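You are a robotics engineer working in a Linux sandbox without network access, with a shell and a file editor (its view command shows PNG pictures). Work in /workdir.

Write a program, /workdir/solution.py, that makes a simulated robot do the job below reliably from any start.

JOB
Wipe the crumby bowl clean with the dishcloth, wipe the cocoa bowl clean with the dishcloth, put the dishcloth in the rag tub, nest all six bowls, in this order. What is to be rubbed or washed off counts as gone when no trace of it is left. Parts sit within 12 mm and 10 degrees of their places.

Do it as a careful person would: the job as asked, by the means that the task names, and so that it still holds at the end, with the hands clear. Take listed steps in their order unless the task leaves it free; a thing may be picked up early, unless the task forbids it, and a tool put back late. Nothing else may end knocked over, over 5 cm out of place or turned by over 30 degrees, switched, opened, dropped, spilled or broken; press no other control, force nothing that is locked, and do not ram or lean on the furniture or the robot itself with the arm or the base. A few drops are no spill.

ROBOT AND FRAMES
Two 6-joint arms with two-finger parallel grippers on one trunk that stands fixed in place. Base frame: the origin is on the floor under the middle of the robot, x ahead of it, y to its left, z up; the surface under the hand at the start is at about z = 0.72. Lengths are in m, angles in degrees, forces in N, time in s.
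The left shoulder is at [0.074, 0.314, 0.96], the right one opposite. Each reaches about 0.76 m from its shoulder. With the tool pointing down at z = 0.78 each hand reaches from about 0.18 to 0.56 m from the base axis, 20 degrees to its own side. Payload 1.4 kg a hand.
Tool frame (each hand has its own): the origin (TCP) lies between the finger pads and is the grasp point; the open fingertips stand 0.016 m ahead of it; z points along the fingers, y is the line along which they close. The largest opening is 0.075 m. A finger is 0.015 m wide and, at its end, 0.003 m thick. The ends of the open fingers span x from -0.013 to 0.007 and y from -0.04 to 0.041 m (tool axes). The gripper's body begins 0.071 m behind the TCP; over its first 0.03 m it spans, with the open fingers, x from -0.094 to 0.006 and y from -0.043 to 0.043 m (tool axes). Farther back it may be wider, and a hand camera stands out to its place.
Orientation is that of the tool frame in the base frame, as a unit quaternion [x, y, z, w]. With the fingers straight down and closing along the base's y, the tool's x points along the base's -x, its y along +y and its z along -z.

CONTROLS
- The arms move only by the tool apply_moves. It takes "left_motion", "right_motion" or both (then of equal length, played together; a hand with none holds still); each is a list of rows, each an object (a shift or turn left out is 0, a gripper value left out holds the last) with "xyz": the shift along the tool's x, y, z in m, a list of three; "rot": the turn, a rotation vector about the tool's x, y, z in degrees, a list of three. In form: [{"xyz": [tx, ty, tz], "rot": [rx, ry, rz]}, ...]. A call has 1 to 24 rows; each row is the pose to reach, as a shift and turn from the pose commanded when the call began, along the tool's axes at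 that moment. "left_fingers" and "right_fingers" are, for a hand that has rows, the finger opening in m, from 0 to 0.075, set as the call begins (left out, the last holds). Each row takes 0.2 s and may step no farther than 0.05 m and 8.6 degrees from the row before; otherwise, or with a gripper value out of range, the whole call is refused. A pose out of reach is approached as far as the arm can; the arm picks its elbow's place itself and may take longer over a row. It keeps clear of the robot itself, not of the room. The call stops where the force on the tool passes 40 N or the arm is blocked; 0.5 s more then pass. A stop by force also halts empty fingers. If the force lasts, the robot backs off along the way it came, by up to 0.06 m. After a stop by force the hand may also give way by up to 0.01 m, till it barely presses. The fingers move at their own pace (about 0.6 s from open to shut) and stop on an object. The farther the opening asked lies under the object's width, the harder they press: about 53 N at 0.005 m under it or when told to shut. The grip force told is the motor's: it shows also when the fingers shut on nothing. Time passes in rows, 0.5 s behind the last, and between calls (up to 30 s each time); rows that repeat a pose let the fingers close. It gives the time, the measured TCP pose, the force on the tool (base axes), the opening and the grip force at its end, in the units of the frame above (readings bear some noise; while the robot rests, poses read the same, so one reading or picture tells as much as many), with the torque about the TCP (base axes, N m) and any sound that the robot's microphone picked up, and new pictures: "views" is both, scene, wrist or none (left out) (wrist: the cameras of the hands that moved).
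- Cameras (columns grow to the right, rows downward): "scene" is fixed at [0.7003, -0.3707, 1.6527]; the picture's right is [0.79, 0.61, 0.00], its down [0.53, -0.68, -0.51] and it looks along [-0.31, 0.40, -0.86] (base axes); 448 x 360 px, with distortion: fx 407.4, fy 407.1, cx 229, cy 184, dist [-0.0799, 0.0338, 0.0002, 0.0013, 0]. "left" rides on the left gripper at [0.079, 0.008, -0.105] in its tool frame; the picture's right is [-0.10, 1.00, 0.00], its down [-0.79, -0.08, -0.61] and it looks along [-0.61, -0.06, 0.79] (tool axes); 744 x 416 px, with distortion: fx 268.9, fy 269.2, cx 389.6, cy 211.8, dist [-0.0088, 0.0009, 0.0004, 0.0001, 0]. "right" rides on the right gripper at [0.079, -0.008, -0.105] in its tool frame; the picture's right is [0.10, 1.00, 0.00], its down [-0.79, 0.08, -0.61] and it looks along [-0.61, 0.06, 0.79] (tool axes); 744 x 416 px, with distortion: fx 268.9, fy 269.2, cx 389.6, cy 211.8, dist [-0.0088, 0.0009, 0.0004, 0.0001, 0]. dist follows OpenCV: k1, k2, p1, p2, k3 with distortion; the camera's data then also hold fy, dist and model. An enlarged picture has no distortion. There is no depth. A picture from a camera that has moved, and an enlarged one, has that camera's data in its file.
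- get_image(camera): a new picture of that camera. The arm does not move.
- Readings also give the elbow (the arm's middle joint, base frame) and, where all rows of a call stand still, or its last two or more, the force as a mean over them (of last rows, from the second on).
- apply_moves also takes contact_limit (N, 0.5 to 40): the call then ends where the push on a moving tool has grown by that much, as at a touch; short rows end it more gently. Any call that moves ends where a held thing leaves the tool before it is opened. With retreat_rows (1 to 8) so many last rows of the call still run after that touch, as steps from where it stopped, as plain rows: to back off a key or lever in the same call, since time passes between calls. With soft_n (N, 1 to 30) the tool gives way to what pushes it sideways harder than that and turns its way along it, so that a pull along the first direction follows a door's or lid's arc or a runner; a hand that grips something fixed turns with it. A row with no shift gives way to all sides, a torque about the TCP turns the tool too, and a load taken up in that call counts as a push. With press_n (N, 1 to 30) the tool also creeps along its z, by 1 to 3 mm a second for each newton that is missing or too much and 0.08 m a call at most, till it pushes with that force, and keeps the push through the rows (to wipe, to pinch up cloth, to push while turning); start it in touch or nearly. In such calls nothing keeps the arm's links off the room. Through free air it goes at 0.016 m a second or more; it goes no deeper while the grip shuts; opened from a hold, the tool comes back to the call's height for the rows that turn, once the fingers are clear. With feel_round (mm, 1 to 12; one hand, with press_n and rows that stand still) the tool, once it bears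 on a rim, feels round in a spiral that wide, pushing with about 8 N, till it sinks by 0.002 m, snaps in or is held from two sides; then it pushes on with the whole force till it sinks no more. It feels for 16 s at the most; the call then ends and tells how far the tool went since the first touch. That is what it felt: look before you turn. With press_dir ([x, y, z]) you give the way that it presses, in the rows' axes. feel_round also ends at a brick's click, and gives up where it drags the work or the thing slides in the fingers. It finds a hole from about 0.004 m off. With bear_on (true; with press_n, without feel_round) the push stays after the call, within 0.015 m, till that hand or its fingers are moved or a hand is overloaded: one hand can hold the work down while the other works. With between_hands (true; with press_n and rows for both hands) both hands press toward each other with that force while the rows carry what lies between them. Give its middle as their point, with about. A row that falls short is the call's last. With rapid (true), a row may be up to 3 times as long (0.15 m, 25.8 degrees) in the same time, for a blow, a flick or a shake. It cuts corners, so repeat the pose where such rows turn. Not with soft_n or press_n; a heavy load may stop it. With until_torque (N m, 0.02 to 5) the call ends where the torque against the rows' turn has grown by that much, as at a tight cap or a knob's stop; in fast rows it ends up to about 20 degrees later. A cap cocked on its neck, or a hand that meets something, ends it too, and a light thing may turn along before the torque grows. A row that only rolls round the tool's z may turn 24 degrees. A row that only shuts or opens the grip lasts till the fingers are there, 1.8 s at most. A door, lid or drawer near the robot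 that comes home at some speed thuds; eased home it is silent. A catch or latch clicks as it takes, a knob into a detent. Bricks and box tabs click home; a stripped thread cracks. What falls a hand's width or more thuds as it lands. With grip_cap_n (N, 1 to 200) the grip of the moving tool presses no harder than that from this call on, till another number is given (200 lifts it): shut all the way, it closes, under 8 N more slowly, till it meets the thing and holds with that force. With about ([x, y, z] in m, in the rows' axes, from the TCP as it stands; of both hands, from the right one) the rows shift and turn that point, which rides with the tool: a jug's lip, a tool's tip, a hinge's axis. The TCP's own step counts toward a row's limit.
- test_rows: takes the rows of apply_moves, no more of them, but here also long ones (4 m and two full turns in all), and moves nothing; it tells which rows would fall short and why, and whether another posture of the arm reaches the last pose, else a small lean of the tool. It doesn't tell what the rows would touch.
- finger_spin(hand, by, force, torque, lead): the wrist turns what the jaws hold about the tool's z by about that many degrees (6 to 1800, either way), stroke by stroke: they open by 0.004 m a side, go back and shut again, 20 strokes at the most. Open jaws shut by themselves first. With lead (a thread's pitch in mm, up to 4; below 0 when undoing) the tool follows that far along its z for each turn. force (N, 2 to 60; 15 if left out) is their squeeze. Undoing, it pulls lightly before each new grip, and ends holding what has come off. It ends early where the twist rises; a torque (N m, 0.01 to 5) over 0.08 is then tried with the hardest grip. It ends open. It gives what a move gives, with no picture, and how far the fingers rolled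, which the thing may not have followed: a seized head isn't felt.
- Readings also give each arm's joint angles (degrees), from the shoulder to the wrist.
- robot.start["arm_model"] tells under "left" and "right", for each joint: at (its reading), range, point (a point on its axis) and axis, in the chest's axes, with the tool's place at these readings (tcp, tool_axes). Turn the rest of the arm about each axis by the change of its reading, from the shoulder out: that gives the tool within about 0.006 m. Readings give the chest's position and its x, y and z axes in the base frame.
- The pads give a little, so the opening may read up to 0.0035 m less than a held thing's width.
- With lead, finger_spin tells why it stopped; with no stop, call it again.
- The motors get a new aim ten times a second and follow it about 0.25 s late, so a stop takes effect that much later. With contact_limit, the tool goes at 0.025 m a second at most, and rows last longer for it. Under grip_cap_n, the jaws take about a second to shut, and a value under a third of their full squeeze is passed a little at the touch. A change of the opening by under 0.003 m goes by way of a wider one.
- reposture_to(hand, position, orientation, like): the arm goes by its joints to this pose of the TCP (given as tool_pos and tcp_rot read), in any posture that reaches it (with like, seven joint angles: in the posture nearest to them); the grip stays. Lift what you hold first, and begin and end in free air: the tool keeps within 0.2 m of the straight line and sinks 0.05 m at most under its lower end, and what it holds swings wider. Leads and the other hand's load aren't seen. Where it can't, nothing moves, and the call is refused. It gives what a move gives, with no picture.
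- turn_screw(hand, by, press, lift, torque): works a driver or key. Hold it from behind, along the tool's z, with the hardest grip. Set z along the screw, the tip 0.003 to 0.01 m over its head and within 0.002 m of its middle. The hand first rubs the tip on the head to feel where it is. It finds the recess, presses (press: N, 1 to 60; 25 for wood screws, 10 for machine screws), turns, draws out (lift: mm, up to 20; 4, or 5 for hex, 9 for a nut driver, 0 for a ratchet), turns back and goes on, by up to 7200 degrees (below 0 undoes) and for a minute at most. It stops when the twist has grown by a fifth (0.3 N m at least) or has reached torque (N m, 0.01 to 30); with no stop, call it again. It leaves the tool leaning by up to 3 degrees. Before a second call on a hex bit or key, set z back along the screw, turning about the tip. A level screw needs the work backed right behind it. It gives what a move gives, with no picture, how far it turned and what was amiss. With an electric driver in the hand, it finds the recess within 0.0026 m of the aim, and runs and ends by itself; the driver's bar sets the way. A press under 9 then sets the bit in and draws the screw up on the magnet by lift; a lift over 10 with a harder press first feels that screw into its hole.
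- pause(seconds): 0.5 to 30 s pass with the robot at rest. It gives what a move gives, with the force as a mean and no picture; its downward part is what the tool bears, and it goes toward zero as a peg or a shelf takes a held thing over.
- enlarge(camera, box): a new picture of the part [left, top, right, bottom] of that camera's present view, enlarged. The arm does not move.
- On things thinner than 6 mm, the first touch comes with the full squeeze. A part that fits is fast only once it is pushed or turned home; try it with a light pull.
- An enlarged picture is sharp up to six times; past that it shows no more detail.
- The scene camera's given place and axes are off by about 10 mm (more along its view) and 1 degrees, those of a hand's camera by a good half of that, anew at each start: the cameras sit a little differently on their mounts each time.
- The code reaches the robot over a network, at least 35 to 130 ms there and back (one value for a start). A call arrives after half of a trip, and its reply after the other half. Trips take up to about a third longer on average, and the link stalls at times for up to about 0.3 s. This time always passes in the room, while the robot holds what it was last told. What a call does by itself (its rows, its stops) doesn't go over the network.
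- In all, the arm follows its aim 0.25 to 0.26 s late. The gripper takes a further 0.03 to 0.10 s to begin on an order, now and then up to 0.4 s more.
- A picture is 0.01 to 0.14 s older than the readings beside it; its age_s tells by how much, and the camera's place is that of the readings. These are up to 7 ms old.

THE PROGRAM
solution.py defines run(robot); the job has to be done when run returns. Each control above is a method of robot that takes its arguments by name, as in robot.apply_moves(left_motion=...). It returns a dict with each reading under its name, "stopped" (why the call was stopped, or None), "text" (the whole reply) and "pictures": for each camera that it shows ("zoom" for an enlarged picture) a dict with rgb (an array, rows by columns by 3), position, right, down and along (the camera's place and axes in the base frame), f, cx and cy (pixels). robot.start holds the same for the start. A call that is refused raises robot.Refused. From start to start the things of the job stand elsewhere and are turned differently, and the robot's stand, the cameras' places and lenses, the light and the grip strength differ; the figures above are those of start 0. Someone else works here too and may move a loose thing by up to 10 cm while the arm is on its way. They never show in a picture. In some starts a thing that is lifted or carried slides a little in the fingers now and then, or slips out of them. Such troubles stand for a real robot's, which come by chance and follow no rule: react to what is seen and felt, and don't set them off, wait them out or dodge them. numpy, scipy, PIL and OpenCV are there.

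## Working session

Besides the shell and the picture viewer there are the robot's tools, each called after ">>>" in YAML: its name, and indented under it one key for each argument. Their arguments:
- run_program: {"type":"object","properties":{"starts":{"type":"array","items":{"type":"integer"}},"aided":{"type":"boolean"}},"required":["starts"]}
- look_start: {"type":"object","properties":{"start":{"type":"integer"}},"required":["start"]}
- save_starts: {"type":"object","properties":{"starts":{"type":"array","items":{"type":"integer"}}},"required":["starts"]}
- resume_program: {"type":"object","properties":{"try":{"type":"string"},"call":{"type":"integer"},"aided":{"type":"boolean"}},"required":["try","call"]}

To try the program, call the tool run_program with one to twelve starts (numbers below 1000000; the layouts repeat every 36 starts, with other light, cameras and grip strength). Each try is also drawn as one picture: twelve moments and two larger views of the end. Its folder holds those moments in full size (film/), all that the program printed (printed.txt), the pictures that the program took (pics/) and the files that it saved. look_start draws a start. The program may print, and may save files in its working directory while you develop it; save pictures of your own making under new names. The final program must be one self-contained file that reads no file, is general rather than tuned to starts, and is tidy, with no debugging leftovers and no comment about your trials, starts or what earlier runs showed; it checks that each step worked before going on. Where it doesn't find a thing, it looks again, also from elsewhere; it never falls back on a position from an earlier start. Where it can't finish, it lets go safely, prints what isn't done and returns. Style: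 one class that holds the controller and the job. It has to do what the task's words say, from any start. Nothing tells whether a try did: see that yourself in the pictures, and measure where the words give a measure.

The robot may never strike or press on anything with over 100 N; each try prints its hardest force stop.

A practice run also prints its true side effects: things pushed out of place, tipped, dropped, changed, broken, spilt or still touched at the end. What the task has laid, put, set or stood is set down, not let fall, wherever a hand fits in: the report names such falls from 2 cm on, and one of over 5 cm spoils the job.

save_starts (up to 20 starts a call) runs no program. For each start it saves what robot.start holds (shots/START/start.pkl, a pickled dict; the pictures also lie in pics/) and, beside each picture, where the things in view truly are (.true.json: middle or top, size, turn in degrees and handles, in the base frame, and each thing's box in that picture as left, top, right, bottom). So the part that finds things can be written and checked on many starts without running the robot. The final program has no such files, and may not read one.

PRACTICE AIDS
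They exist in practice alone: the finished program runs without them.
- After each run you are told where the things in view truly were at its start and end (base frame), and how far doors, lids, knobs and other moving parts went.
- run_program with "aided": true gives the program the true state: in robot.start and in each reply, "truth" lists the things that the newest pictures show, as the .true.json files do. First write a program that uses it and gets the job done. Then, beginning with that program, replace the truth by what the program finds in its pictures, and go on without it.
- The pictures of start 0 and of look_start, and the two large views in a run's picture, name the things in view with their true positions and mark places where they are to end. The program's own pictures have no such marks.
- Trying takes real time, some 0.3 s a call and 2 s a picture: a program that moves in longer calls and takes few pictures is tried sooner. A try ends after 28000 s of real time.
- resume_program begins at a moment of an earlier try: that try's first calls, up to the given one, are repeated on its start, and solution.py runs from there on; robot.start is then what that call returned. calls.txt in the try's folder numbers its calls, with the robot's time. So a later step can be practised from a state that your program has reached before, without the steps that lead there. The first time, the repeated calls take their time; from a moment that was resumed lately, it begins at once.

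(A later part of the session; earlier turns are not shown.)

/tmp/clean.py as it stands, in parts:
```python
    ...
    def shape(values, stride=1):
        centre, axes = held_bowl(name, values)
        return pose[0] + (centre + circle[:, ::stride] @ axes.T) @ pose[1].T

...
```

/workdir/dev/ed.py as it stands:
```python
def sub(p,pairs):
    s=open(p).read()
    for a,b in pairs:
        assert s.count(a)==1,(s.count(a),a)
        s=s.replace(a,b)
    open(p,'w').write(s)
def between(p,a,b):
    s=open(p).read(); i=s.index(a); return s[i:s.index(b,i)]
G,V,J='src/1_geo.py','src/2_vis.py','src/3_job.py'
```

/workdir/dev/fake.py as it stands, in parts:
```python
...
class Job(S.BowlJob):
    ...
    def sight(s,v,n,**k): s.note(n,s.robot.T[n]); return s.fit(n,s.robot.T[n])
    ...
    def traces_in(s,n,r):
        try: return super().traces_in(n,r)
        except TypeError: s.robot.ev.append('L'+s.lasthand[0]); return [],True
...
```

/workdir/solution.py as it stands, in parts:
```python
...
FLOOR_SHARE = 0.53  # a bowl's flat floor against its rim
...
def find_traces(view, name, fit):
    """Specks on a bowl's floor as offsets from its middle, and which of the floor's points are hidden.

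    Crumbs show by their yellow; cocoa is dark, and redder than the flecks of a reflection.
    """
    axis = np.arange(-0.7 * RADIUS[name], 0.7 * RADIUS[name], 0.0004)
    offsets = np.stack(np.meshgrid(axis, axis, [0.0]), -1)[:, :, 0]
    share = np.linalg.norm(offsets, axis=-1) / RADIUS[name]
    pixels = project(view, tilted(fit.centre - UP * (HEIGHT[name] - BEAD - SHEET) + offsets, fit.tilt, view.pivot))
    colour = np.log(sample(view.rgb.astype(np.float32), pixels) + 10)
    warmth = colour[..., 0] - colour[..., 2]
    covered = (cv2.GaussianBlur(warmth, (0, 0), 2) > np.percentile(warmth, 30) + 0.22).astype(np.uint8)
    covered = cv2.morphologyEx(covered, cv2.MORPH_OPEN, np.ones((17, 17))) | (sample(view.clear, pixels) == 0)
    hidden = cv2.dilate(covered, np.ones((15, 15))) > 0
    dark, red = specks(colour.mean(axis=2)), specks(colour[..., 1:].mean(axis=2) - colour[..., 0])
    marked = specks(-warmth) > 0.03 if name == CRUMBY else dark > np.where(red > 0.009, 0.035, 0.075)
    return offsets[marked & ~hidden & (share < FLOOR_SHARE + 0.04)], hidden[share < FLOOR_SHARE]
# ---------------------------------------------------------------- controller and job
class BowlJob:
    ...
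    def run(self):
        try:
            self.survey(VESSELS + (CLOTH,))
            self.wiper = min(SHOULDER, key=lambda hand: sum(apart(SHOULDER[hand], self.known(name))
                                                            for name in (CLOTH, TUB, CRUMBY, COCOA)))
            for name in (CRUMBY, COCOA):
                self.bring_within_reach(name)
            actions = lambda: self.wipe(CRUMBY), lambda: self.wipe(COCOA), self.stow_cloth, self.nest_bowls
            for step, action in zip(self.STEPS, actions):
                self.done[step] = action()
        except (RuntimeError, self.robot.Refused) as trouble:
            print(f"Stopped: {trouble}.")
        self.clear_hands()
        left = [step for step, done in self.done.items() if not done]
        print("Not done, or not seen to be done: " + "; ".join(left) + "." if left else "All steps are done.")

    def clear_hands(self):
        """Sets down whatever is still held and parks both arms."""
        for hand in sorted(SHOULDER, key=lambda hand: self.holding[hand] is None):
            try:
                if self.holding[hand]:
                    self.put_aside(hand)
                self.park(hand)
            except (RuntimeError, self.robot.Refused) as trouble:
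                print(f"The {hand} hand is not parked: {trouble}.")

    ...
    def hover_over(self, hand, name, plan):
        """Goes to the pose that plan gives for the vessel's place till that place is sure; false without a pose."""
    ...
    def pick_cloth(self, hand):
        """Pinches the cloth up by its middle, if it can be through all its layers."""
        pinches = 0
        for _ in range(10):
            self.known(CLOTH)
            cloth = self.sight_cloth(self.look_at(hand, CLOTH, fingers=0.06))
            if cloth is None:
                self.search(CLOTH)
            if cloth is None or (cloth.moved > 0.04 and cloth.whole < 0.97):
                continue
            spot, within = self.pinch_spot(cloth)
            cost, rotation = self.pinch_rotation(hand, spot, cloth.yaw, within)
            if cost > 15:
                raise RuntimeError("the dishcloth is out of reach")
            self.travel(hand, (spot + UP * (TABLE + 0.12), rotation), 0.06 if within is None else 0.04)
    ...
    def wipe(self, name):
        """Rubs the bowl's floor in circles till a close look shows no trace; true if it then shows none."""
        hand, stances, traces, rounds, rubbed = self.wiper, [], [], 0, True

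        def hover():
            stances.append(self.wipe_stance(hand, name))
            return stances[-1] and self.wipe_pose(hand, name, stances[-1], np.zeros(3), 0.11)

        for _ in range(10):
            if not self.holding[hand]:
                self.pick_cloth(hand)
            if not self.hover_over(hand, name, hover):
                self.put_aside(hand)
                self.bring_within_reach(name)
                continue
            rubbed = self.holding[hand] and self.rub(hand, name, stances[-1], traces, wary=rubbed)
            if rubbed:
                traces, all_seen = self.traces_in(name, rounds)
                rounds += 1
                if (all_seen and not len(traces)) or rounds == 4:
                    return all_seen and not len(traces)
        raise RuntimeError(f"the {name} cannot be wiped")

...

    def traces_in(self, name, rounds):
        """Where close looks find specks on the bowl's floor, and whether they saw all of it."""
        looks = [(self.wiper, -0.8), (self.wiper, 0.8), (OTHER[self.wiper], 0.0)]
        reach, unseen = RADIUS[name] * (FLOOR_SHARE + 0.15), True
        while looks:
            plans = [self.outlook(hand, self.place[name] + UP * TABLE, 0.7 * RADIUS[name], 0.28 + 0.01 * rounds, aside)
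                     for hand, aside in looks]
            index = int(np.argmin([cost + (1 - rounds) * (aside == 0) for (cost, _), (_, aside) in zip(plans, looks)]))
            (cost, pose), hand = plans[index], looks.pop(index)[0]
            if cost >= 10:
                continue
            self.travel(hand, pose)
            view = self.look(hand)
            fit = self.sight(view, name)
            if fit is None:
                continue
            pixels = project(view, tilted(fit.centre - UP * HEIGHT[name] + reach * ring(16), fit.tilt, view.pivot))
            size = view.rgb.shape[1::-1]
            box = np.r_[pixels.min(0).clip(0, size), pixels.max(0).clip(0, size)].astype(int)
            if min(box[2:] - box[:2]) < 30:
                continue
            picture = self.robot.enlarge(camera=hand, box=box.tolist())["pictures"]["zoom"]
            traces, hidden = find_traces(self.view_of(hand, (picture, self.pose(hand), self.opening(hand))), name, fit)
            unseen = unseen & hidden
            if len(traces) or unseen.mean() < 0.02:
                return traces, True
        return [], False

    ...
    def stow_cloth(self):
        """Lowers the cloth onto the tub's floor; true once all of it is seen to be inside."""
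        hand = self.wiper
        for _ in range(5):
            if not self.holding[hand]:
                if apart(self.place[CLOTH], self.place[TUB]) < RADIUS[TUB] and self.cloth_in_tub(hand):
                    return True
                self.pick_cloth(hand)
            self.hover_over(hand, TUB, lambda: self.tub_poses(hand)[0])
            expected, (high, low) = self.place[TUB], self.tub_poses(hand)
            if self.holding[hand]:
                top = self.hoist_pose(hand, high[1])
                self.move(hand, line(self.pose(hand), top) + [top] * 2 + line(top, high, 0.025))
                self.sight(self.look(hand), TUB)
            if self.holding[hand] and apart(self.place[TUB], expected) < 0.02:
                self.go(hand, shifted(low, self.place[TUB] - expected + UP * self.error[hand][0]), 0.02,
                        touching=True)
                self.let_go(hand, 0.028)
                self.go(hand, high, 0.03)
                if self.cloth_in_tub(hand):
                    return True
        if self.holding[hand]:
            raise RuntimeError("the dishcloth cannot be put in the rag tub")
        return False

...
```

```bash
cd /workdir && PYTHONPATH=dev python - <<'E'
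from ed import *
sub(V,[('''    """Specks on a bowl's floor as offsets from its middle, and which of the floor's points are hidden.
''','''    """Specks on a bowl's floor as offsets from its middle, and which of the floor's points are hidden or in glare.
'''),
('''    return offsets[marked & ~hidden & (share < FLOOR_SHARE + 0.04)], hidden[share < FLOOR_SHARE]''',
'''    glare = colour.min(axis=2) > np.log(250 + 10)
    return offsets[marked & ~hidden & (share < FLOOR_SHARE + 0.04)], (hidden | glare)[share < FLOOR_SHARE]''')])
E
cat dev/build.sh; cat dev/zooms2.py; ls dev; dev/build.sh dev; tail -80 solution.py
```

```text
#!/bin/bash
# build.sh            clean solution ; build.sh dev [experiment.py]  with logging footer
cd /workdir; cat src/1_geo.py src/2_vis.py src/3_job.py > ${OUT:-solution.py}
if [ "$1" = dev ]; then
 { echo; echo "_EXPERIMENT = None; _SPY = False"; echo "_TRACED = [n for n in 'survey calibrate sight sight_nest sight_held move press pick_cloth wipe_stance rub traces_in cloth_in_tub plan_grip pick_bowl carry seat set_down transfer sits_in_nest put_aside search relocate bring_within_reach seat_pose let_go secure stand sight_cloth wipe stow_cloth look_round read_nest nudge make_room'.split() if hasattr(BowlJob, n)]"
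 [ -n "$2" ] && cat $2; cat dev/foot.py; } >> ${OUT:-solution.py}
fi
python -m py_compile ${OUT:-solution.py}
"""colour-residue maps of the last zoom of each bowl: zooms2.py cr|co RUN..."""
import sys,re,glob; sys.path.insert(0,'dev')
from views import *
tiles=[]
for run in sys.argv[2:]:
    R=Run(run); ns=[int(l.split()[0].split('-')[1]) for l in R.dbg if ' traces_in '+sys.argv[1] in l]
    if run=='019_start120' and sys.argv[1]=='cr': ns=ns[::-1]+[None]
    for n in (ns[-1:] if ns[-1] else ns[:2]):
        if R.L[n][0]!='enlarge': continue
        im=pic(R.L[n][2])['rgb'].astype(np.float32); c=np.log(im+10); w=c[...,0]-c[...,2]
        hp=cv2.GaussianBlur(w,(0,0),2)-cv2.GaussianBlur(w,(0,0),12); g=c.mean(2); lp=cv2.GaussianBlur(g,(0,0),2)-cv2.GaussianBlur(g,(0,0),8)
        base=np.clip(128+lp*500,0,255); out=np.dstack([np.clip(base+hp*2500,0,255),base,np.clip(base-hp*2500,0,255)]); out[im.min(2)>=252]=(0,160,0)
        out=cv2.resize(out.astype(np.uint8),(200,200),interpolation=cv2.INTER_AREA); cv2.putText(out,f"{run.split('start')[1]}",(3,14),0,0.5,(255,255,0),1); tiles.append(out)
c=8; tiles+=[tiles[0]*0]*(-len(tiles)%c)
cv2.imwrite(f'dev/{sys.argv[1]}.png',np.vstack([np.hstack(tiles[i:i+c]) for i in range(0,len(tiles),c)])[...,::-1]); print(len(tiles))
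a.png
b.png
base.py
build.sh
co.png
cr.png
e1.py
e2.py
ed.py
fake.py
foot.py
kin.py
lagan.py
mos.py
nestset.py
ref.py
rl.py
rows.pkl
set1.py
sheet0.png
sheet1.png
sheet2.png
strip.py
summ.py
t1.py
t2.py
t3.py
t4.py
t5.py
t6.py
t7.py
t_col.py
t_drag.py
t_gap.py
t_gloss.py
t_m2.py
t_mask.py
t_nest.py
t_nest2.py
t_nest3.py
t_push.py
t_slide.py
t_tr.py
t_tr2.py
t_tr3.py
t_tub.py
t_tubplan.py
t_x.py
tune.py
unwrap.py
views.py
vis.py
x_cloth.py
x_grip.py
x_nest.py
x_slide.py
zooms.py
zooms2.py
                    break
            else:
                raise RuntimeError(f"the {name} does not sit in the nest")
        return max(self.off_centre(name) for name in BOWLS[1:]) < 0.012


def run(robot):
    BowlJob(robot).run()

_EXPERIMENT = None; _SPY = False
_TRACED = [n for n in 'survey calibrate sight sight_nest sight_held move press pick_cloth wipe_stance rub traces_in cloth_in_tub plan_grip pick_bowl carry seat set_down transfer sits_in_nest put_aside search relocate bring_within_reach seat_pose let_go secure stand sight_cloth wipe stow_cloth look_round read_nest nudge make_room'.split() if hasattr(BowlJob, n)]


# ======== dev footer
import pickle as _pk, time as _tm, traceback as _tb
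_dbg = open('dbg.txt', 'w', buffering=1)
def _fmt(v):
    if isinstance(v, SimpleNamespace):
        if hasattr(v, 'score') and hasattr(v, 'centre'): return f"fit{np.round(v.centre*1000,1).tolist()} tilt{np.round(np.degrees(v.tilt),1).tolist()} s{v.score:.2f} v{v.seen:.2f}"
        if hasattr(v, 'area'): return f"cloth{np.round(v.centre[:2],3)} a{v.area:.4f} w{v.whole:.2f}"
        return 'view'
    if isinstance(v, np.ndarray): return str(np.round(v, 3).tolist()) if v.size <= 6 else f'arr{len(v)}'
    if isinstance(v, dict): return '{' + '; '.join(f'{k[:6]}:{_fmt(x)}' for k, x in v.items()) + '}'
    if isinstance(v, (tuple, list)): return '(' + ', '.join(_fmt(x) for x in v[:6]) + ')'
    if isinstance(v, (float, np.floating)): return f'{v:.3f}'
    return str(v)[:40]
class _Rec:
    def __init__(s, robot):
        s._r = robot; s.start = robot.start; s.Refused = robot.Refused; s.n = 0; s.truth = {}; s.t = 0
        s.f = open('log.pkl', 'wb') if getattr(robot, 'replay', False) is not True else None
        s._put('start', {}, robot.start)
    def _put(s, name, k, r):
        for t in r.get('truth') or []:
            if 'centre' in t and (('bowl' in t['name']) or 'tub' in t['name'] or 'cloth' in t['name']):
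                key = CLOTH if 'cloth' in t['name'] else min(VESSELS, key=lambda n: abs(2 * RADIUS[n] - t['size'][0]))
                s.truth[key] = t
        s.t = r.get('time', s.t)
        if s.f:
            r = dict(r); r['pictures'] = {c: dict(p, rgb=None) for c, p in (r.get('pictures') or {}).items()}
            _pk.dump((name, k, r), s.f); s.f.flush()
    def __getattr__(s, name):
        def call(**k):
            r = getattr(s._r, name)(**k); s.n += 1; s._put(name, k, r)
            odd = r.get('stopped') or [f'{a}: {b}' for a, b in r.items() if 'out of reach' in a]
            if odd: print(s.n, '!!', str(odd)[:230], file=_dbg)
            for a, b in r.items():
                if 'sound' in a or 'heard' in a: print(s.n, 'SOUND', a, b, file=_dbg)
            return r
        return call
def _trace(name):
    f = getattr(BowlJob, name)
    def g(self, *a, **k):
        rb = self.robot; n0 = rb.n
        r = f(self, *a, **k); extra = ''
        if _SPY and name in ('let_go', 'set_down'): rb.get_image(camera='scene')
        nm = next((x for x in a if isinstance(x, str) and x in RADIUS), None)
        if name == 'sight' and r is not None and nm in rb.truth:
            extra = f"err{np.round((r.centre - rb.truth[nm]['centre'] - UP * (HEIGHT[nm] / 2 - BEAD)) * 1000, 1).tolist()}"
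        if name in ('read_nest', 'nudge', 'sits_in_nest', 'set_down', 'let_go') and CRUMBY in rb.truth:
            c = np.array(rb.truth[CRUMBY]['centre'])
            extra = f'TRUE {c[:2].tolist()} ' + ' '.join(f"{np.round((np.array(rb.truth[b]['centre']) - c) * 1000).astype(int).tolist()}t{rb.truth[b]['tilt']}" for b in BOWLS[1:] if b in rb.truth and apart(rb.truth[b]['centre'], c) < .06)
        shown = _fmt(r)
        if name in ('sits_in_nest', 'read_nest'): shown += ' ' + ' '.join(f"{np.round(x[:2] * 1000).astype(int).tolist()}" for n, x in self.nest.items() if n != CRUMBY)
        if name in ('sight_nest', 'seat_pose') and (r is not None) and CRUMBY in rb.truth:
            ft = r if name == 'sight_nest' else a[1]; shown = _fmt(ft); extra = f"err{np.round((ft.centre - rb.truth[CRUMBY]['centre'] - UP * (HEIGHT[CRUMBY] / 2 - BEAD)) * 1000, 1).tolist()}"
        if name == 'sight_held': extra = f"p{np.round(self.load.grasp[:3] * 1000, 1).tolist()} a{np.round(np.degrees(self.load.grasp[3:]), 1).tolist()} w{self.opening(a[0])} F{self.reading[a[0] + '_grip_force']}"
        if name == 'move': shown = f"{r} err{np.round((self.pose(a[0])[0] - a[1][-1][0]) * 1000, 1).tolist()} z{self.pose(a[0])[0][2]} w{self.opening(a[0])}"; a = a[:1]
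        if name == 'press': shown = f"{r} {self.pose(a[0])[0].tolist()} F{self.reading[a[0] + '_force']} w{self.opening(a[0])}"; a = a[:2]
        if name == 'survey': extra = ' '.join(f"{n[:3]}{np.round((p - rb.truth[n]['centre'])[:2] * 1000).astype(int).tolist() if n in rb.truth else np.round(p[:2], 3).tolist()}" for n, p in self.place.items())
        if name in ('sight', 'sight_nest'): extra += ' E' + ' '.join(f'{e[0] * 1000:.0f},{np.degrees(e[1]):.1f},{np.degrees(e[2]):.1f}' for e in [a[0].error])
        if name == 'secure' and r: return r
        if name == 'calibrate': extra = _fmt(self.mount[a[0]] * 1000)
        print(f"{n0}-{rb.n} t{rb.t:.0f} {name}", *[_fmt(x) for x in a if isinstance(x, (str, float, int))], '->', shown, extra, file=_dbg)
        return r
    setattr(BowlJob, name, g)
for _n in _TRACED: _trace(_n)
def run(robot):
    try: (_EXPERIMENT or BowlJob.run)(BowlJob(_Rec(robot)))
    except Exception: _tb.print_exc(file=_dbg); raise
    print('cpu', round(_tm.process_time()), file=_dbg)
```

>>> run_program:
  starts: [143,144,145,146,147,148]
  aided: true

```text
start 143: the program ran to its end; ended at 429 s after 251 calls; force stops 0; side effects: none; picture: runs/021_start143/film.png
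truly, at the start (base frame, m): dishcloth middle [0.415, -0.298, 0.725]; crumby bowl middle [0.563, 0.09, 0.75], turned -90.0 degrees; cocoa bowl middle [0.417, -0.124, 0.747], turned -94.0 degrees; rag tub top [0.618, -0.16, 0.724], turned -90.0 degrees; prep bowl middle [0.416, 0.31, 0.745], turned -89.0 degrees; prep bowl middle [0.625, 0.387, 0.743], turned -113.0 degrees; prep bowl middle [0.418, 0.52, 0.74], turned -150.0 degrees; prep bowl middle [0.371, 0.092, 0.738], turned -110.0 degrees; rag tub middle [0.618, -0.16, 0.758], turned -90.0 degrees
truly, at the end (base frame, m): dishcloth middle [0.623, -0.156, 0.74]; crumby bowl middle [0.486, 0.084, 0.75], turned -88.0 degrees; cocoa bowl middle [0.487, 0.089, 0.749], turned -97.0 degrees; rag tub top [0.618, -0.16, 0.724], turned -90.0 degrees; prep bowl middle [0.49, 0.09, 0.749], turned -90.0 degrees; prep bowl middle [0.487, 0.088, 0.749], turned -111.0 degrees; prep bowl middle [0.489, 0.088, 0.749], turned 151.0 degrees; prep bowl middle [0.487, 0.084, 0.749], turned -73.0 degrees
truly, parts that move: pastry box lid flap turns from 90 (shut) to 0 (open) degrees: 0 at the start, 0 to 0 on the way, 0 at the end; pastry box left lid wing turns from 90 (shut) to 0 (open) degrees: 0 at the start, 0 to 0 on the way, 0 at the end; pastry box lid turns from 90 (shut) to 0 (open) degrees: 0 at the start, 0 to 0 on the way, 0 at the end; pastry box right lid wing turns from 90 (shut) to 0 (open) degrees: 0 at the start, 0 to 0 on the way, 0 at the end
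All steps are done.

start 144: the program ran to its end; ended at 313 s after 207 calls; force stops 0; side effects: none; picture: runs/021_start144/film.png
truly, at the start (base frame, m): dishcloth middle [0.315, -0.248, 0.725]; crumby bowl middle [0.463, 0.14, 0.75], turned -90.0 degrees; cocoa bowl middle [0.32, -0.067, 0.747], turned -93.0 degrees; rag tub top [0.597, -0.177, 0.724], turned -101.0 degrees; prep bowl middle [0.33, 0.384, 0.745], turned -85.0 degrees; prep bowl middle [0.529, 0.393, 0.743], turned -55.0 degrees; prep bowl middle [0.281, 0.559, 0.74], turned 157.0 degrees; prep bowl middle [0.293, 0.167, 0.738], turned -86.0 degrees; rag tub middle [0.597, -0.177, 0.758], turned -101.0 degrees
truly, at the end (base frame, m): dishcloth middle [0.591, -0.179, 0.74]; crumby bowl middle [0.466, 0.14, 0.75], turned -88.0 degrees; cocoa bowl middle [0.468, 0.143, 0.749], turned -95.0 degrees; rag tub top [0.597, -0.177, 0.724], turned -101.0 degrees; prep bowl middle [0.466, 0.142, 0.749], turned -102.0 degrees; prep bowl middle [0.465, 0.138, 0.749], turned -57.0 degrees; prep bowl middle [0.469, 0.141, 0.749], turned 102.0 degrees; prep bowl middle [0.466, 0.137, 0.749], turned -82.0 degrees; pastry box lid flap middle [0.42, -0.541, 0.721], turned to 0.0 degrees (shut 90.0, open 0.0); pastry box left lid wing middle [0.329, -0.634, 0.721], turned to 0.0 degrees (shut 90.0, open 0.0)
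truly, parts that move: pastry box lid flap turns from 90 (shut) to 0 (open) degrees: 0 at the start, 0 to 0 on the way, 0 at the end; pastry box lid turns from 90 (shut) to 0 (open) degrees: 0 at the start, 0 to 0 on the way, 0 at the end; pastry box left lid wing turns from 90 (shut) to 0 (open) degrees: 0 at the start, 0 to 0 on the way, 0 at the end; pastry box right lid wing turns from 90 (shut) to 0 (open) degrees: 0 at the start, 0 to 0 on the way, 0 at the end
All steps are done.

start 145: the program ran to its end; ended at 388 s after 234 calls; force stops 0; side effects: none; picture: runs/021_start145/film.png
truly, at the start (base frame, m): dishcloth middle [0.415, -0.398, 0.725]; crumby bowl middle [0.563, -0.01, 0.75], turned -90.0 degrees; cocoa bowl middle [0.423, -0.229, 0.747], turned -86.0 degrees; rag tub top [0.745, -0.249, 0.724], turned -127.0 degrees; prep bowl middle [0.398, 0.196, 0.745], turned -93.0 degrees; prep bowl middle [0.603, 0.244, 0.743], turned 166.0 degrees; prep bowl middle [0.388, 0.411, 0.74], turned 35.0 degrees; prep bowl middle [0.367, -0.025, 0.738], turned -70.0 degrees
truly, at the end (base frame, m): dishcloth middle [0.744, -0.251, 0.737]; crumby bowl middle [0.569, -0.034, 0.75], turned -86.0 degrees; cocoa bowl middle [0.569, -0.034, 0.749], turned -83.0 degrees; rag tub top [0.745, -0.249, 0.724], turned -127.0 degrees; prep bowl middle [0.571, -0.032, 0.749], turned -89.0 degrees; prep bowl middle [0.571, -0.031, 0.749], turned 158.0 degrees; prep bowl middle [0.571, -0.033, 0.749], turned -29.0 degrees; prep bowl middle [0.575, -0.034, 0.749], turned -82.0 degrees
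truly, parts that move: pastry box lid flap turns from 90 (shut) to 0 (open) degrees: 0 at the start, 0 to 0 on the way, 0 at the end
All steps are done.

start 146: the program ran to its end; ended at 387 s after 239 calls; force stops 0; side effects: none; picture: runs/021_start146/film.png
truly, at the start (base frame, m): dishcloth middle [0.415, -0.398, 0.725]; crumby bowl middle [0.563, -0.01, 0.75], turned -90.0 degrees; cocoa bowl middle [0.421, -0.231, 0.747], turned -93.0 degrees; rag tub top [0.736, -0.295, 0.724], turned -72.0 degrees; prep bowl middle [0.445, 0.186, 0.745], turned -93.0 degrees; prep bowl middle [0.8, 0.214, 0.743], turned -128.0 degrees; prep bowl middle [0.442, 0.38, 0.74], turned -35.0 degrees; prep bowl middle [0.379, 0.024, 0.738], turned -81.0 degrees
truly, at the end (base frame, m): dishcloth middle [0.733, -0.308, 0.741]; crumby bowl middle [0.563, -0.027, 0.75], turned -58.0 degrees; cocoa bowl middle [0.561, -0.026, 0.749], turned -60.0 degrees; rag tub top [0.727, -0.306, 0.724], turned -76.0 degrees; prep bowl middle [0.563, -0.024, 0.749], turned -106.0 degrees; prep bowl middle [0.56, -0.029, 0.749], turned -131.0 degrees; prep bowl middle [0.56, -0.034, 0.749], turned -100.0 degrees; prep bowl middle [0.562, -0.03, 0.749], turned -94.0 degrees
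truly, parts that move: pastry box lid flap turns from 90 (shut) to 0 (open) degrees: 0 at the start, 0 to 0 on the way, 0 at the end; pastry box left lid wing turns from 90 (shut) to 0 (open) degrees: 0 at the start, 0 to 0 on the way, 0 at the end; pastry box lid turns from 90 (shut) to 0 (open) degrees: 0 at the start, 0 to 0 on the way, 0 at the end; pastry box right lid wing turns from 90 (shut) to 0 (open) degrees: 0 at the start, 0 to 0 on the way, 0 at the end
All steps are done.

start 147: the program ran to its end; ended at 322 s after 198 calls; force stops 0; side effects: none; picture: runs/021_start147/film.png
truly, at the start (base frame, m): dishcloth middle [0.365, -0.398, 0.725]; crumby bowl middle [0.513, -0.01, 0.75], turned -90.0 degrees; cocoa bowl middle [0.367, -0.231, 0.747], turned -87.0 degrees; rag tub top [0.645, -0.308, 0.724], turned -117.0 degrees; prep bowl middle [0.38, 0.186, 0.745], turned -91.0 degrees; prep bowl middle [0.56, 0.25, 0.743], turned 97.0 degrees; prep bowl middle [0.35, 0.376, 0.74], turned -39.0 degrees; prep bowl middle [0.337, 0.002, 0.738], turned -89.0 degrees; rag tub middle [0.645, -0.308, 0.758], turned -117.0 degrees
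truly, at the end (base frame, m): dishcloth middle [0.647, -0.304, 0.736]; crumby bowl middle [0.518, -0.018, 0.75], turned -84.0 degrees; cocoa bowl middle [0.516, -0.021, 0.749], turned -88.0 degrees; rag tub top [0.645, -0.308, 0.724], turned -117.0 degrees; prep bowl middle [0.515, -0.017, 0.749], turned -109.0 degrees; prep bowl middle [0.515, -0.02, 0.749], turned 102.0 degrees; prep bowl middle [0.516, -0.016, 0.749], turned -87.0 degrees; prep bowl middle [0.52, -0.014, 0.749], turned -87.0 degrees
truly, parts that move: pastry box lid flap turns from 90 (shut) to 0 (open) degrees: 0 at the start, 0 to 0 on the way, 0 at the end; pastry box left lid wing turns from 90 (shut) to 0 (open) degrees: 0 at the start, 0 to 0 on the way, 0 at the end; pastry box lid turns from 90 (shut) to 0 (open) degrees: 0 at the start, 0 to 0 on the way, 0 at the end; pastry box right lid wing turns from 90 (shut) to 0 (open) degrees: 0 at the start, 0 to 0 on the way, 0 at the end
All steps are done.

start 148: the program ran to its end; ended at 328 s after 202 calls; force stops 0; side effects: none; picture: runs/021_start148/film.png
truly, at the start (base frame, m): dishcloth middle [0.365, -0.298, 0.725]; crumby bowl middle [0.513, 0.09, 0.75], turned -90.0 degrees; cocoa bowl middle [0.37, -0.112, 0.747], turned -90.0 degrees; rag tub top [0.612, -0.201, 0.724], turned -82.0 degrees; prep bowl middle [0.37, 0.28, 0.745], turned -90.0 degrees; prep bowl middle [0.69, 0.321, 0.743], turned 24.0 degrees; prep bowl middle [0.343, 0.469, 0.74], turned -154.0 degrees; prep bowl middle [0.329, 0.049, 0.738], turned -98.0 degrees; rag tub middle [0.612, -0.201, 0.758], turned -82.0 degrees
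truly, at the end (base frame, m): dishcloth middle [0.614, -0.2, 0.741]; crumby bowl middle [0.523, 0.074, 0.75], turned -67.0 degrees; cocoa bowl middle [0.521, 0.078, 0.749], turned -95.0 degrees; rag tub top [0.612, -0.201, 0.724], turned -82.0 degrees; prep bowl middle [0.521, 0.076, 0.749], turned -96.0 degrees; prep bowl middle [0.519, 0.071, 0.749], turned 22.0 degrees; prep bowl middle [0.522, 0.075, 0.749], turned 163.0 degrees; prep bowl middle [0.526, 0.073, 0.749], turned -98.0 degrees
truly, parts that move: pastry box lid flap turns from 90 (shut) to 0 (open) degrees: 0 at the start, 0 to 0 on the way, 0 at the end; pastry box left lid wing turns from 90 (shut) to 0 (open) degrees: 0 at the start, 0 to 0 on the way, 0 at the end; pastry box lid turns from 90 (shut) to 0 (open) degrees: 0 at the start, 0 to 0 on the way, 0 at the end; pastry box right lid wing turns from 90 (shut) to 0 (open) degrees: 0 at the start, 0 to 0 on the way, 0 at the end
All steps are done.
```

```bash
cd /workdir && for d in runs/021_*; do echo == $d; grep -E "traces_in|!!|SOUND|put_aside" $d/dbg.txt | cut -c1-200; done; export OMP_NUM_THREADS=1; python dev/zooms.py -s375 021_start143 021_start144 021_start145 021_start146 021_start147 021_start148; cat dev/zooms.py
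```

```text
== runs/021_start143
87-90 t204 traces_in crumby bowl 0 -> ([], True) 
99-105 t230 traces_in cocoa bowl 0 -> ([], True) 
== runs/021_start144
36-40 t88 traces_in crumby bowl 0 -> ([], True) 
50-53 t114 traces_in cocoa bowl 0 -> ([], True) 
== runs/021_start145
40-43 t108 traces_in crumby bowl 0 -> ([], True) 
53-56 t132 traces_in cocoa bowl 0 -> (arr3, True) 
65-72 t163 traces_in cocoa bowl 1 -> ([], True) 
== runs/021_start146
48-52 t128 traces_in crumby bowl 0 -> ([], True) 
61-68 t159 traces_in cocoa bowl 0 -> ([], True) 
== runs/021_start147
37-44 t110 traces_in crumby bowl 0 -> ([], True) 
53-56 t132 traces_in cocoa bowl 0 -> ([], True) 
== runs/021_start148
42-45 t116 traces_in crumby bowl 0 -> ([], True) 
54-57 t138 traces_in cocoa bowl 0 -> ([], True) 
12
"""mosaic of the zoom pictures (bowl floors) of runs: zooms.py [-all] RUN..."""
import sys,re,glob; sys.path.insert(0,'dev')
from views import *
args=[a for a in sys.argv[1:] if a[0]!='-']; tiles=[]
for run in args:
    R=Run(run); ends={}
    for l in R.dbg:
        if ' traces_in ' in l: p=l.split(); ends[int(p[0].split('-')[1])]=(p[3][:2],p[5],'([], True)' not in l)
    for n,(b,rd,found) in ends.items():
        if R.L[n][0]!='enlarge' or ('-found' in sys.argv)!=found: continue
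        im=pic(R.L[n][2])['rgb'].astype(np.float32); im=im/np.percentile(im,97); im=(255*np.clip(im,0,1)**0.75).astype(np.uint8)
        h,w=im.shape[:2]; s=int(sys.argv[1][2:]) if sys.argv[1][:2]=='-s' else 300
        im=cv2.resize(im,(s,s),interpolation=cv2.INTER_AREA); cv2.putText(im,f"{run.split('start')[1]} {b}{rd}",(3,14),0,0.5,(255,255,0),1); tiles.append(im)
c=max(1,1500//tiles[0].shape[0]); tiles+=[tiles[0]*0]*(-len(tiles)%c)
cv2.imwrite('dev/a.png',np.vstack([np.hstack(tiles[i:i+c]) for i in range(0,len(tiles),c)])[...,::-1]); print(len(tiles))
```

View /workdir/dev/a.png

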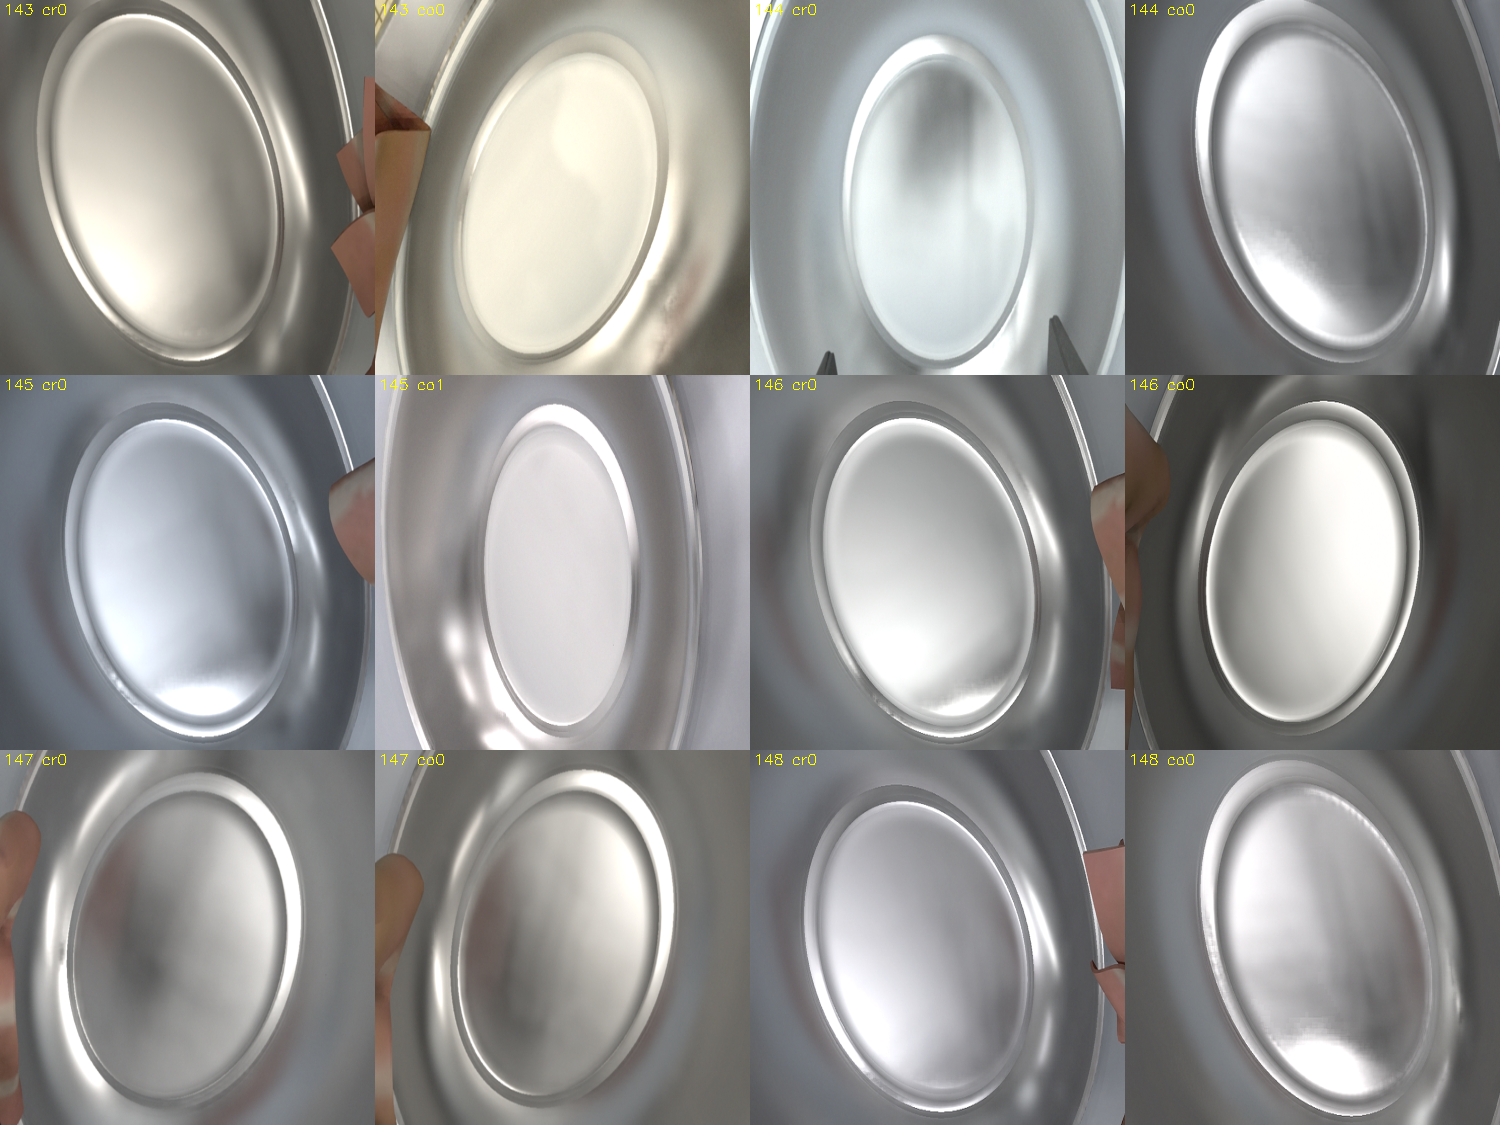

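```bash
cd /workdir && export OMP_NUM_THREADS=1; cat > dev/zall.py <<'E'
"""all zoom pictures of runs, raw + residue map: zall.py RUN..."""
import sys,glob,os,json; import numpy as np, cv2
tiles=[]
for run in sys.argv[1:]:
    fs=sorted(glob.glob(f'runs/{run}/pics/*zoom*.png'))
    for f in fs:
        im=cv2.imread(f)[...,::-1].astype(np.float32); c=np.log(im+10); w=c[...,0]-c[...,2]
        hp=cv2.GaussianBlur(w,(0,0),2)-cv2.GaussianBlur(w,(0,0),12); g=c.mean(2); lp=cv2.GaussianBlur(g,(0,0),2)-cv2.GaussianBlur(g,(0,0),8)
        base=np.clip(128+lp*500,0,255); out=np.dstack([np.clip(base+hp*2500,0,255),base,np.clip(base-hp*2500,0,255)]); out[im.min(2)>=251]=(0,160,0)
        s=int(os.environ.get('S',250)); t=[cv2.resize(x.astype(np.uint8),(s,s*3//4),interpolation=cv2.INTER_AREA) for x in (im,out)]
        t=np.vstack(t).copy(); cv2.putText(t,f"{run.split('start')[1]} #{os.path.basename(f).split('_')[0]}",(3,14),0,0.5,(255,255,0),1); tiles.append(t)
c=1500//tiles[0].shape[1]; n=len(tiles); tiles+=[tiles[0]*0]*(-len(tiles)%c)
cv2.imwrite('dev/a.png',np.vstack([np.hstack(tiles[i:i+c]) for i in range(0,len(tiles),c)])[...,::-1]); print(n)
E
ls runs/021_start145/pics | head -30; python dev/zall.py 021_start143 021_start144 021_start145 021_start146 021_start147 021_start148
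```

```text
000_left.json
000_left.png
000_right.json
000_right.png
000_scene.json
000_scene.png
003_right.json
003_right.png
005_right.json
005_right.png
010_left.json
010_left.png
012_left.json
012_left.png
015_left.json
015_left.png
017_left.json
017_left.png
021_right.json
021_right.png
024_right.json
024_right.png
027_right.json
027_right.png
029_right.json
029_right.png
032_right.json
032_right.png
040_right.json
040_right.png
17
```

View /workdir/dev/a.png

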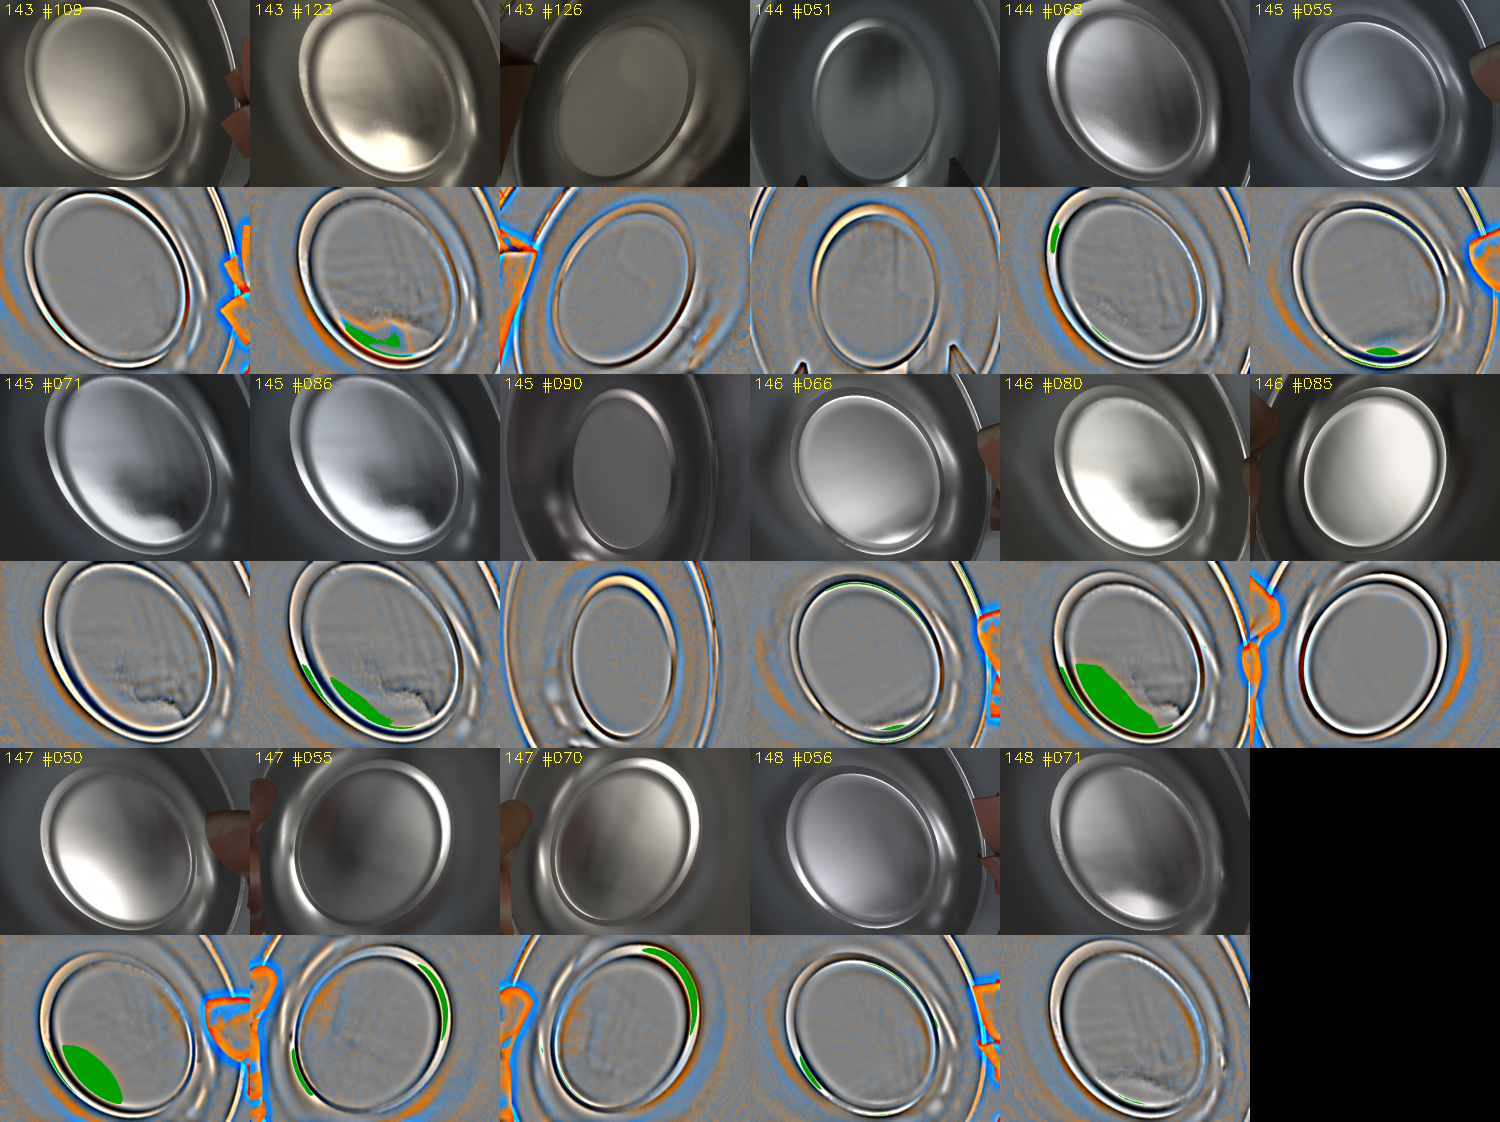

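```bash
cd /workdir && PYTHONPATH=dev python - <<'E'
from ed import *
sub(J,[('''        except (RuntimeError, self.robot.Refused) as trouble:
            print(f"Stopped: {trouble}.")''','''        except Exception as trouble:  # whatever ends the job, the hands are cleared and the rest is told
            print(f"Stopped: {trouble}.")'''),
('''        """Rubs the bowl's floor in circles till a close look shows no trace; true if it then shows none."""
''','''        """Rubs the bowl's floor in circles till a close look shows no trace; false if a part stayed out of sight."""
'''),
('''                traces, all_seen = self.traces_in(name, rounds)
                rounds += 1
                if (all_seen and not len(traces)) or rounds == 4:
                    return all_seen and not len(traces)
        raise RuntimeError(f"the {name} cannot be wiped")''','''                traces, all_seen = self.traces_in(name, rounds % 4)
                rounds += 1
                if not len(traces) and (all_seen or rounds > 2):
                    return all_seen
        raise RuntimeError(f"the {name} cannot be wiped clean")'''),
('''        for _ in range(10):
            if not self.holding[hand]:
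                self.pick_cloth(hand)
            if not self.hover_over(hand, name, hover):''','''        for _ in range(12):
            if not self.holding[hand]:
                self.pick_cloth(hand)
            if not self.hover_over(hand, name, hover):'''),
('''        if self.holding[hand]:
            raise RuntimeError("the dishcloth cannot be put in the rag tub")
        return False
''','''        raise RuntimeError("the dishcloth cannot be put in the rag tub")
'''),
('''        hand = self.wiper
        for _ in range(5):
            if not self.holding[hand]:
                if apart''','''        hand = self.wiper
        for _ in range(7):
            if not self.holding[hand]:
                if apart'''),
('''    def traces_in(self, name, rounds):
        """Where close looks find specks on the bowl's floor, and whether they saw all of it."""''','''    def traces_in(self, name, rounds):
        """Where close looks find specks on the bowl's floor, and whether they saw all of it.

        The more rounds there were, the farther off it looks and the rather with the free hand.
        """'''),
])
E
dev/build.sh && awk 'length>120' solution.py; python -m pyflakes solution.py 2>&1 | head; cat dev/fake.py | head -60; cp -r src src_v8
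```

```text
python3.13: No module named pyflakes
"""kinematic fake robot + mocked vision, for testing planners on all layouts"""
import sys, os, pickle, json, time, importlib.util, numpy as np
from types import SimpleNamespace as NS
os.system('OUT=/tmp/clean.py dev/build.sh')
spec=importlib.util.spec_from_file_location('S','/tmp/clean.py'); S=importlib.util.module_from_spec(spec); spec.loader.exec_module(S)
from scipy.spatial.transform import Rotation
def truth(s):
    T={}
    for c in ('scene','left','right'):
        for t in json.load(open(f'shots/{s}/pics/000_{c}.true.json'))['things']:
            if 'tub' in t['name']: T[S.TUB]=S.level(t.get('top') or t['centre'])
            if 'bowl' in t['name']:
                T[min(S.BOWLS,key=lambda n:abs(2*S.RADIUS[n]-t['size'][0]))]=S.level(t['centre'])
            if 'cloth' in t['name']: T[S.CLOTH]=S.level(t['centre'])
    return T
class Refused(Exception): pass
class Fake:
    Refused=Refused
    def __init__(s,n):
        s.start=pickle.load(open(f'shots/{n%36}/start.pkl','rb')); s.T=truth(n%36); g=np.random.default_rng(n); s.T={k:p+S.level(g.normal(size=2))*0.008*(n>=36) for k,p in s.T.items()}; s.r=dict(s.start); s.t=0; s.calls=0; s.pics=0; s.ev=[]
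        s.cmd={h:(np.array(s.r[h+'_tool_pos']),Rotation.from_quat(s.r[h+'_tcp_rot']).as_matrix()) for h in S.SHOULDER}
        s.q={h:S.posture(h,s.cmd[h]).angles for h in s.cmd}; s.job=None; s.gap=1; s.free=99; s.ct=0
    def apply_moves(s,**k):
        s.calls+=1; h='left' if 'left_motion' in k else 'right'; rows=k[h+'_motion']; p,R=s.cmd[h]; assert 1<=len(rows)<=24,len(rows)
        dt=0.2*len(rows)+0.5; s.t+=dt; s.ct+=dt*(S.CLOTH in s.job.holding.values())
        last=(p,R)
        for r in rows:
            pose=(p+R@r['xyz'],R@S.turn(np.radians(r['rot'])))
            assert np.linalg.norm(pose[0]-last[0])<=0.05 and np.degrees(np.linalg.norm(S.turn_vector(last[1].T@pose[1])))<=8.6,('row',)
            last=pose; f=S.freedom(h,pose)
            if f<s.free: s.free=f; s.free_at=s.where()
            q=S.posture(h,pose).angles; s.q[h]=np.clip(s.q[h],q-S.JOINT_LAG,q+S.JOINT_LAG)
            w=s.where()
            if s.job.place and w.split('>')[-2:][0] in ('travel','park','carry'):
                g=s.job.clearance(h,pose,s.r[h+'_gripper_width'],ignore=s.job.nest if 'carry' in w else ())
                if g<s.gap: s.gap=g; s.gap_at=w
        s.cmd[h]=last; m=S.pose_of(h,s.q[h])
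        if 'press_n' in k: m=(np.r_[m[0][:2],0.741],m[1]); s.cmd[h]=S.shifted(m,-0.011*S.UP); s.q[h]=S.posture(h,m).angles
        if 'set_down' in s.where() and s.job.holding[h] in S.BOWLS:
            z=(m[0]+m[1]@s.job.in_hand[0])[2]; m=S.shifted(m,S.UP*max(0,S.rim_height(s.job.holding[h])+0.002-z))
        s.r=dict(s.r,stopped=None); s.r[h+'_tool_pos']=m[0].tolist(); s.r[h+'_tcp_rot']=Rotation.from_matrix(m[1]).as_quat().tolist()
        if h+'_fingers' in k: s.r[h+'_gripper_width']=max(0.005,k[h+'_fingers'])
        return s.r
    def where(s):
        f=sys._getframe(); out=[]
        while f:
            if f.f_code.co_filename=='/tmp/clean.py': out.append(f.f_code.co_name)
            f=f.f_back
        return '>'.join(n for n in out[::-1] if n not in ('run','send','go','<lambda>'))
class Job(S.BowlJob):
    def snapshot(s,h): s.robot.pics+=1; s.lasthand=h; return None
    def calibrate(s,h,shots): s.mount[h]=np.array([0.079,0,-0.105])
    def view_of(s,h,shot): return NS(pivot=None)
    def things_in(s,v): return [(0.9,n,p) for n,p in s.robot.T.items()]
    def fit(s,n,p): return NS(centre=S.level(p)+S.UP*S.rim_height(n),tilt=np.zeros(2),normal=S.UP,score=.9,seen=.9)
    def sight(s,v,n,**k): s.note(n,s.robot.T[n]); return s.fit(n,s.robot.T[n])
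    def sight_nest(s,v,nest): return s.fit(S.CRUMBY,s.robot.T[S.CRUMBY])
    def read_nest(s,v,n):
        s.nest[n]=s.nest_seat(n)+(0 if n in s.nest else 0.009*S.heading(np.random.uniform(0,7))); s.place[n]=s.place[S.CRUMBY]; return True
    def nudge(s,n,seat):
```

```bash
cd /workdir && export OMP_NUM_THREADS=1; python dev/fake.py 0 7 13 2>&1 | tail -8; dev/build.sh dev
```

```text
0 cpu9 t248/49 n168 p66 free3.2  gap23  w20 Lr w0 Lr tub26/0.020 l19 l19 r29 n l29 n l25 n l21 n l19 n 
7 cpu15 t314/49 n212 p78 free6.0  gap29  l29 larg->[0.4  0.39] l19 tiny->[0.56 0.33] l30 crum->[0.42 0.16] w20 Lr w0 Lr tub44/0.032 l29 l19 l29 l19 r29 n l29 n l25 n l21 n l19 n 
13 cpu14 t277/50 n175 p66 free3.4  gap27  w14 Lr w0 Lr tub38/0.020 l29 r19 l29 r19 r29 n l29 n l25 n l21 n r19 n 
```

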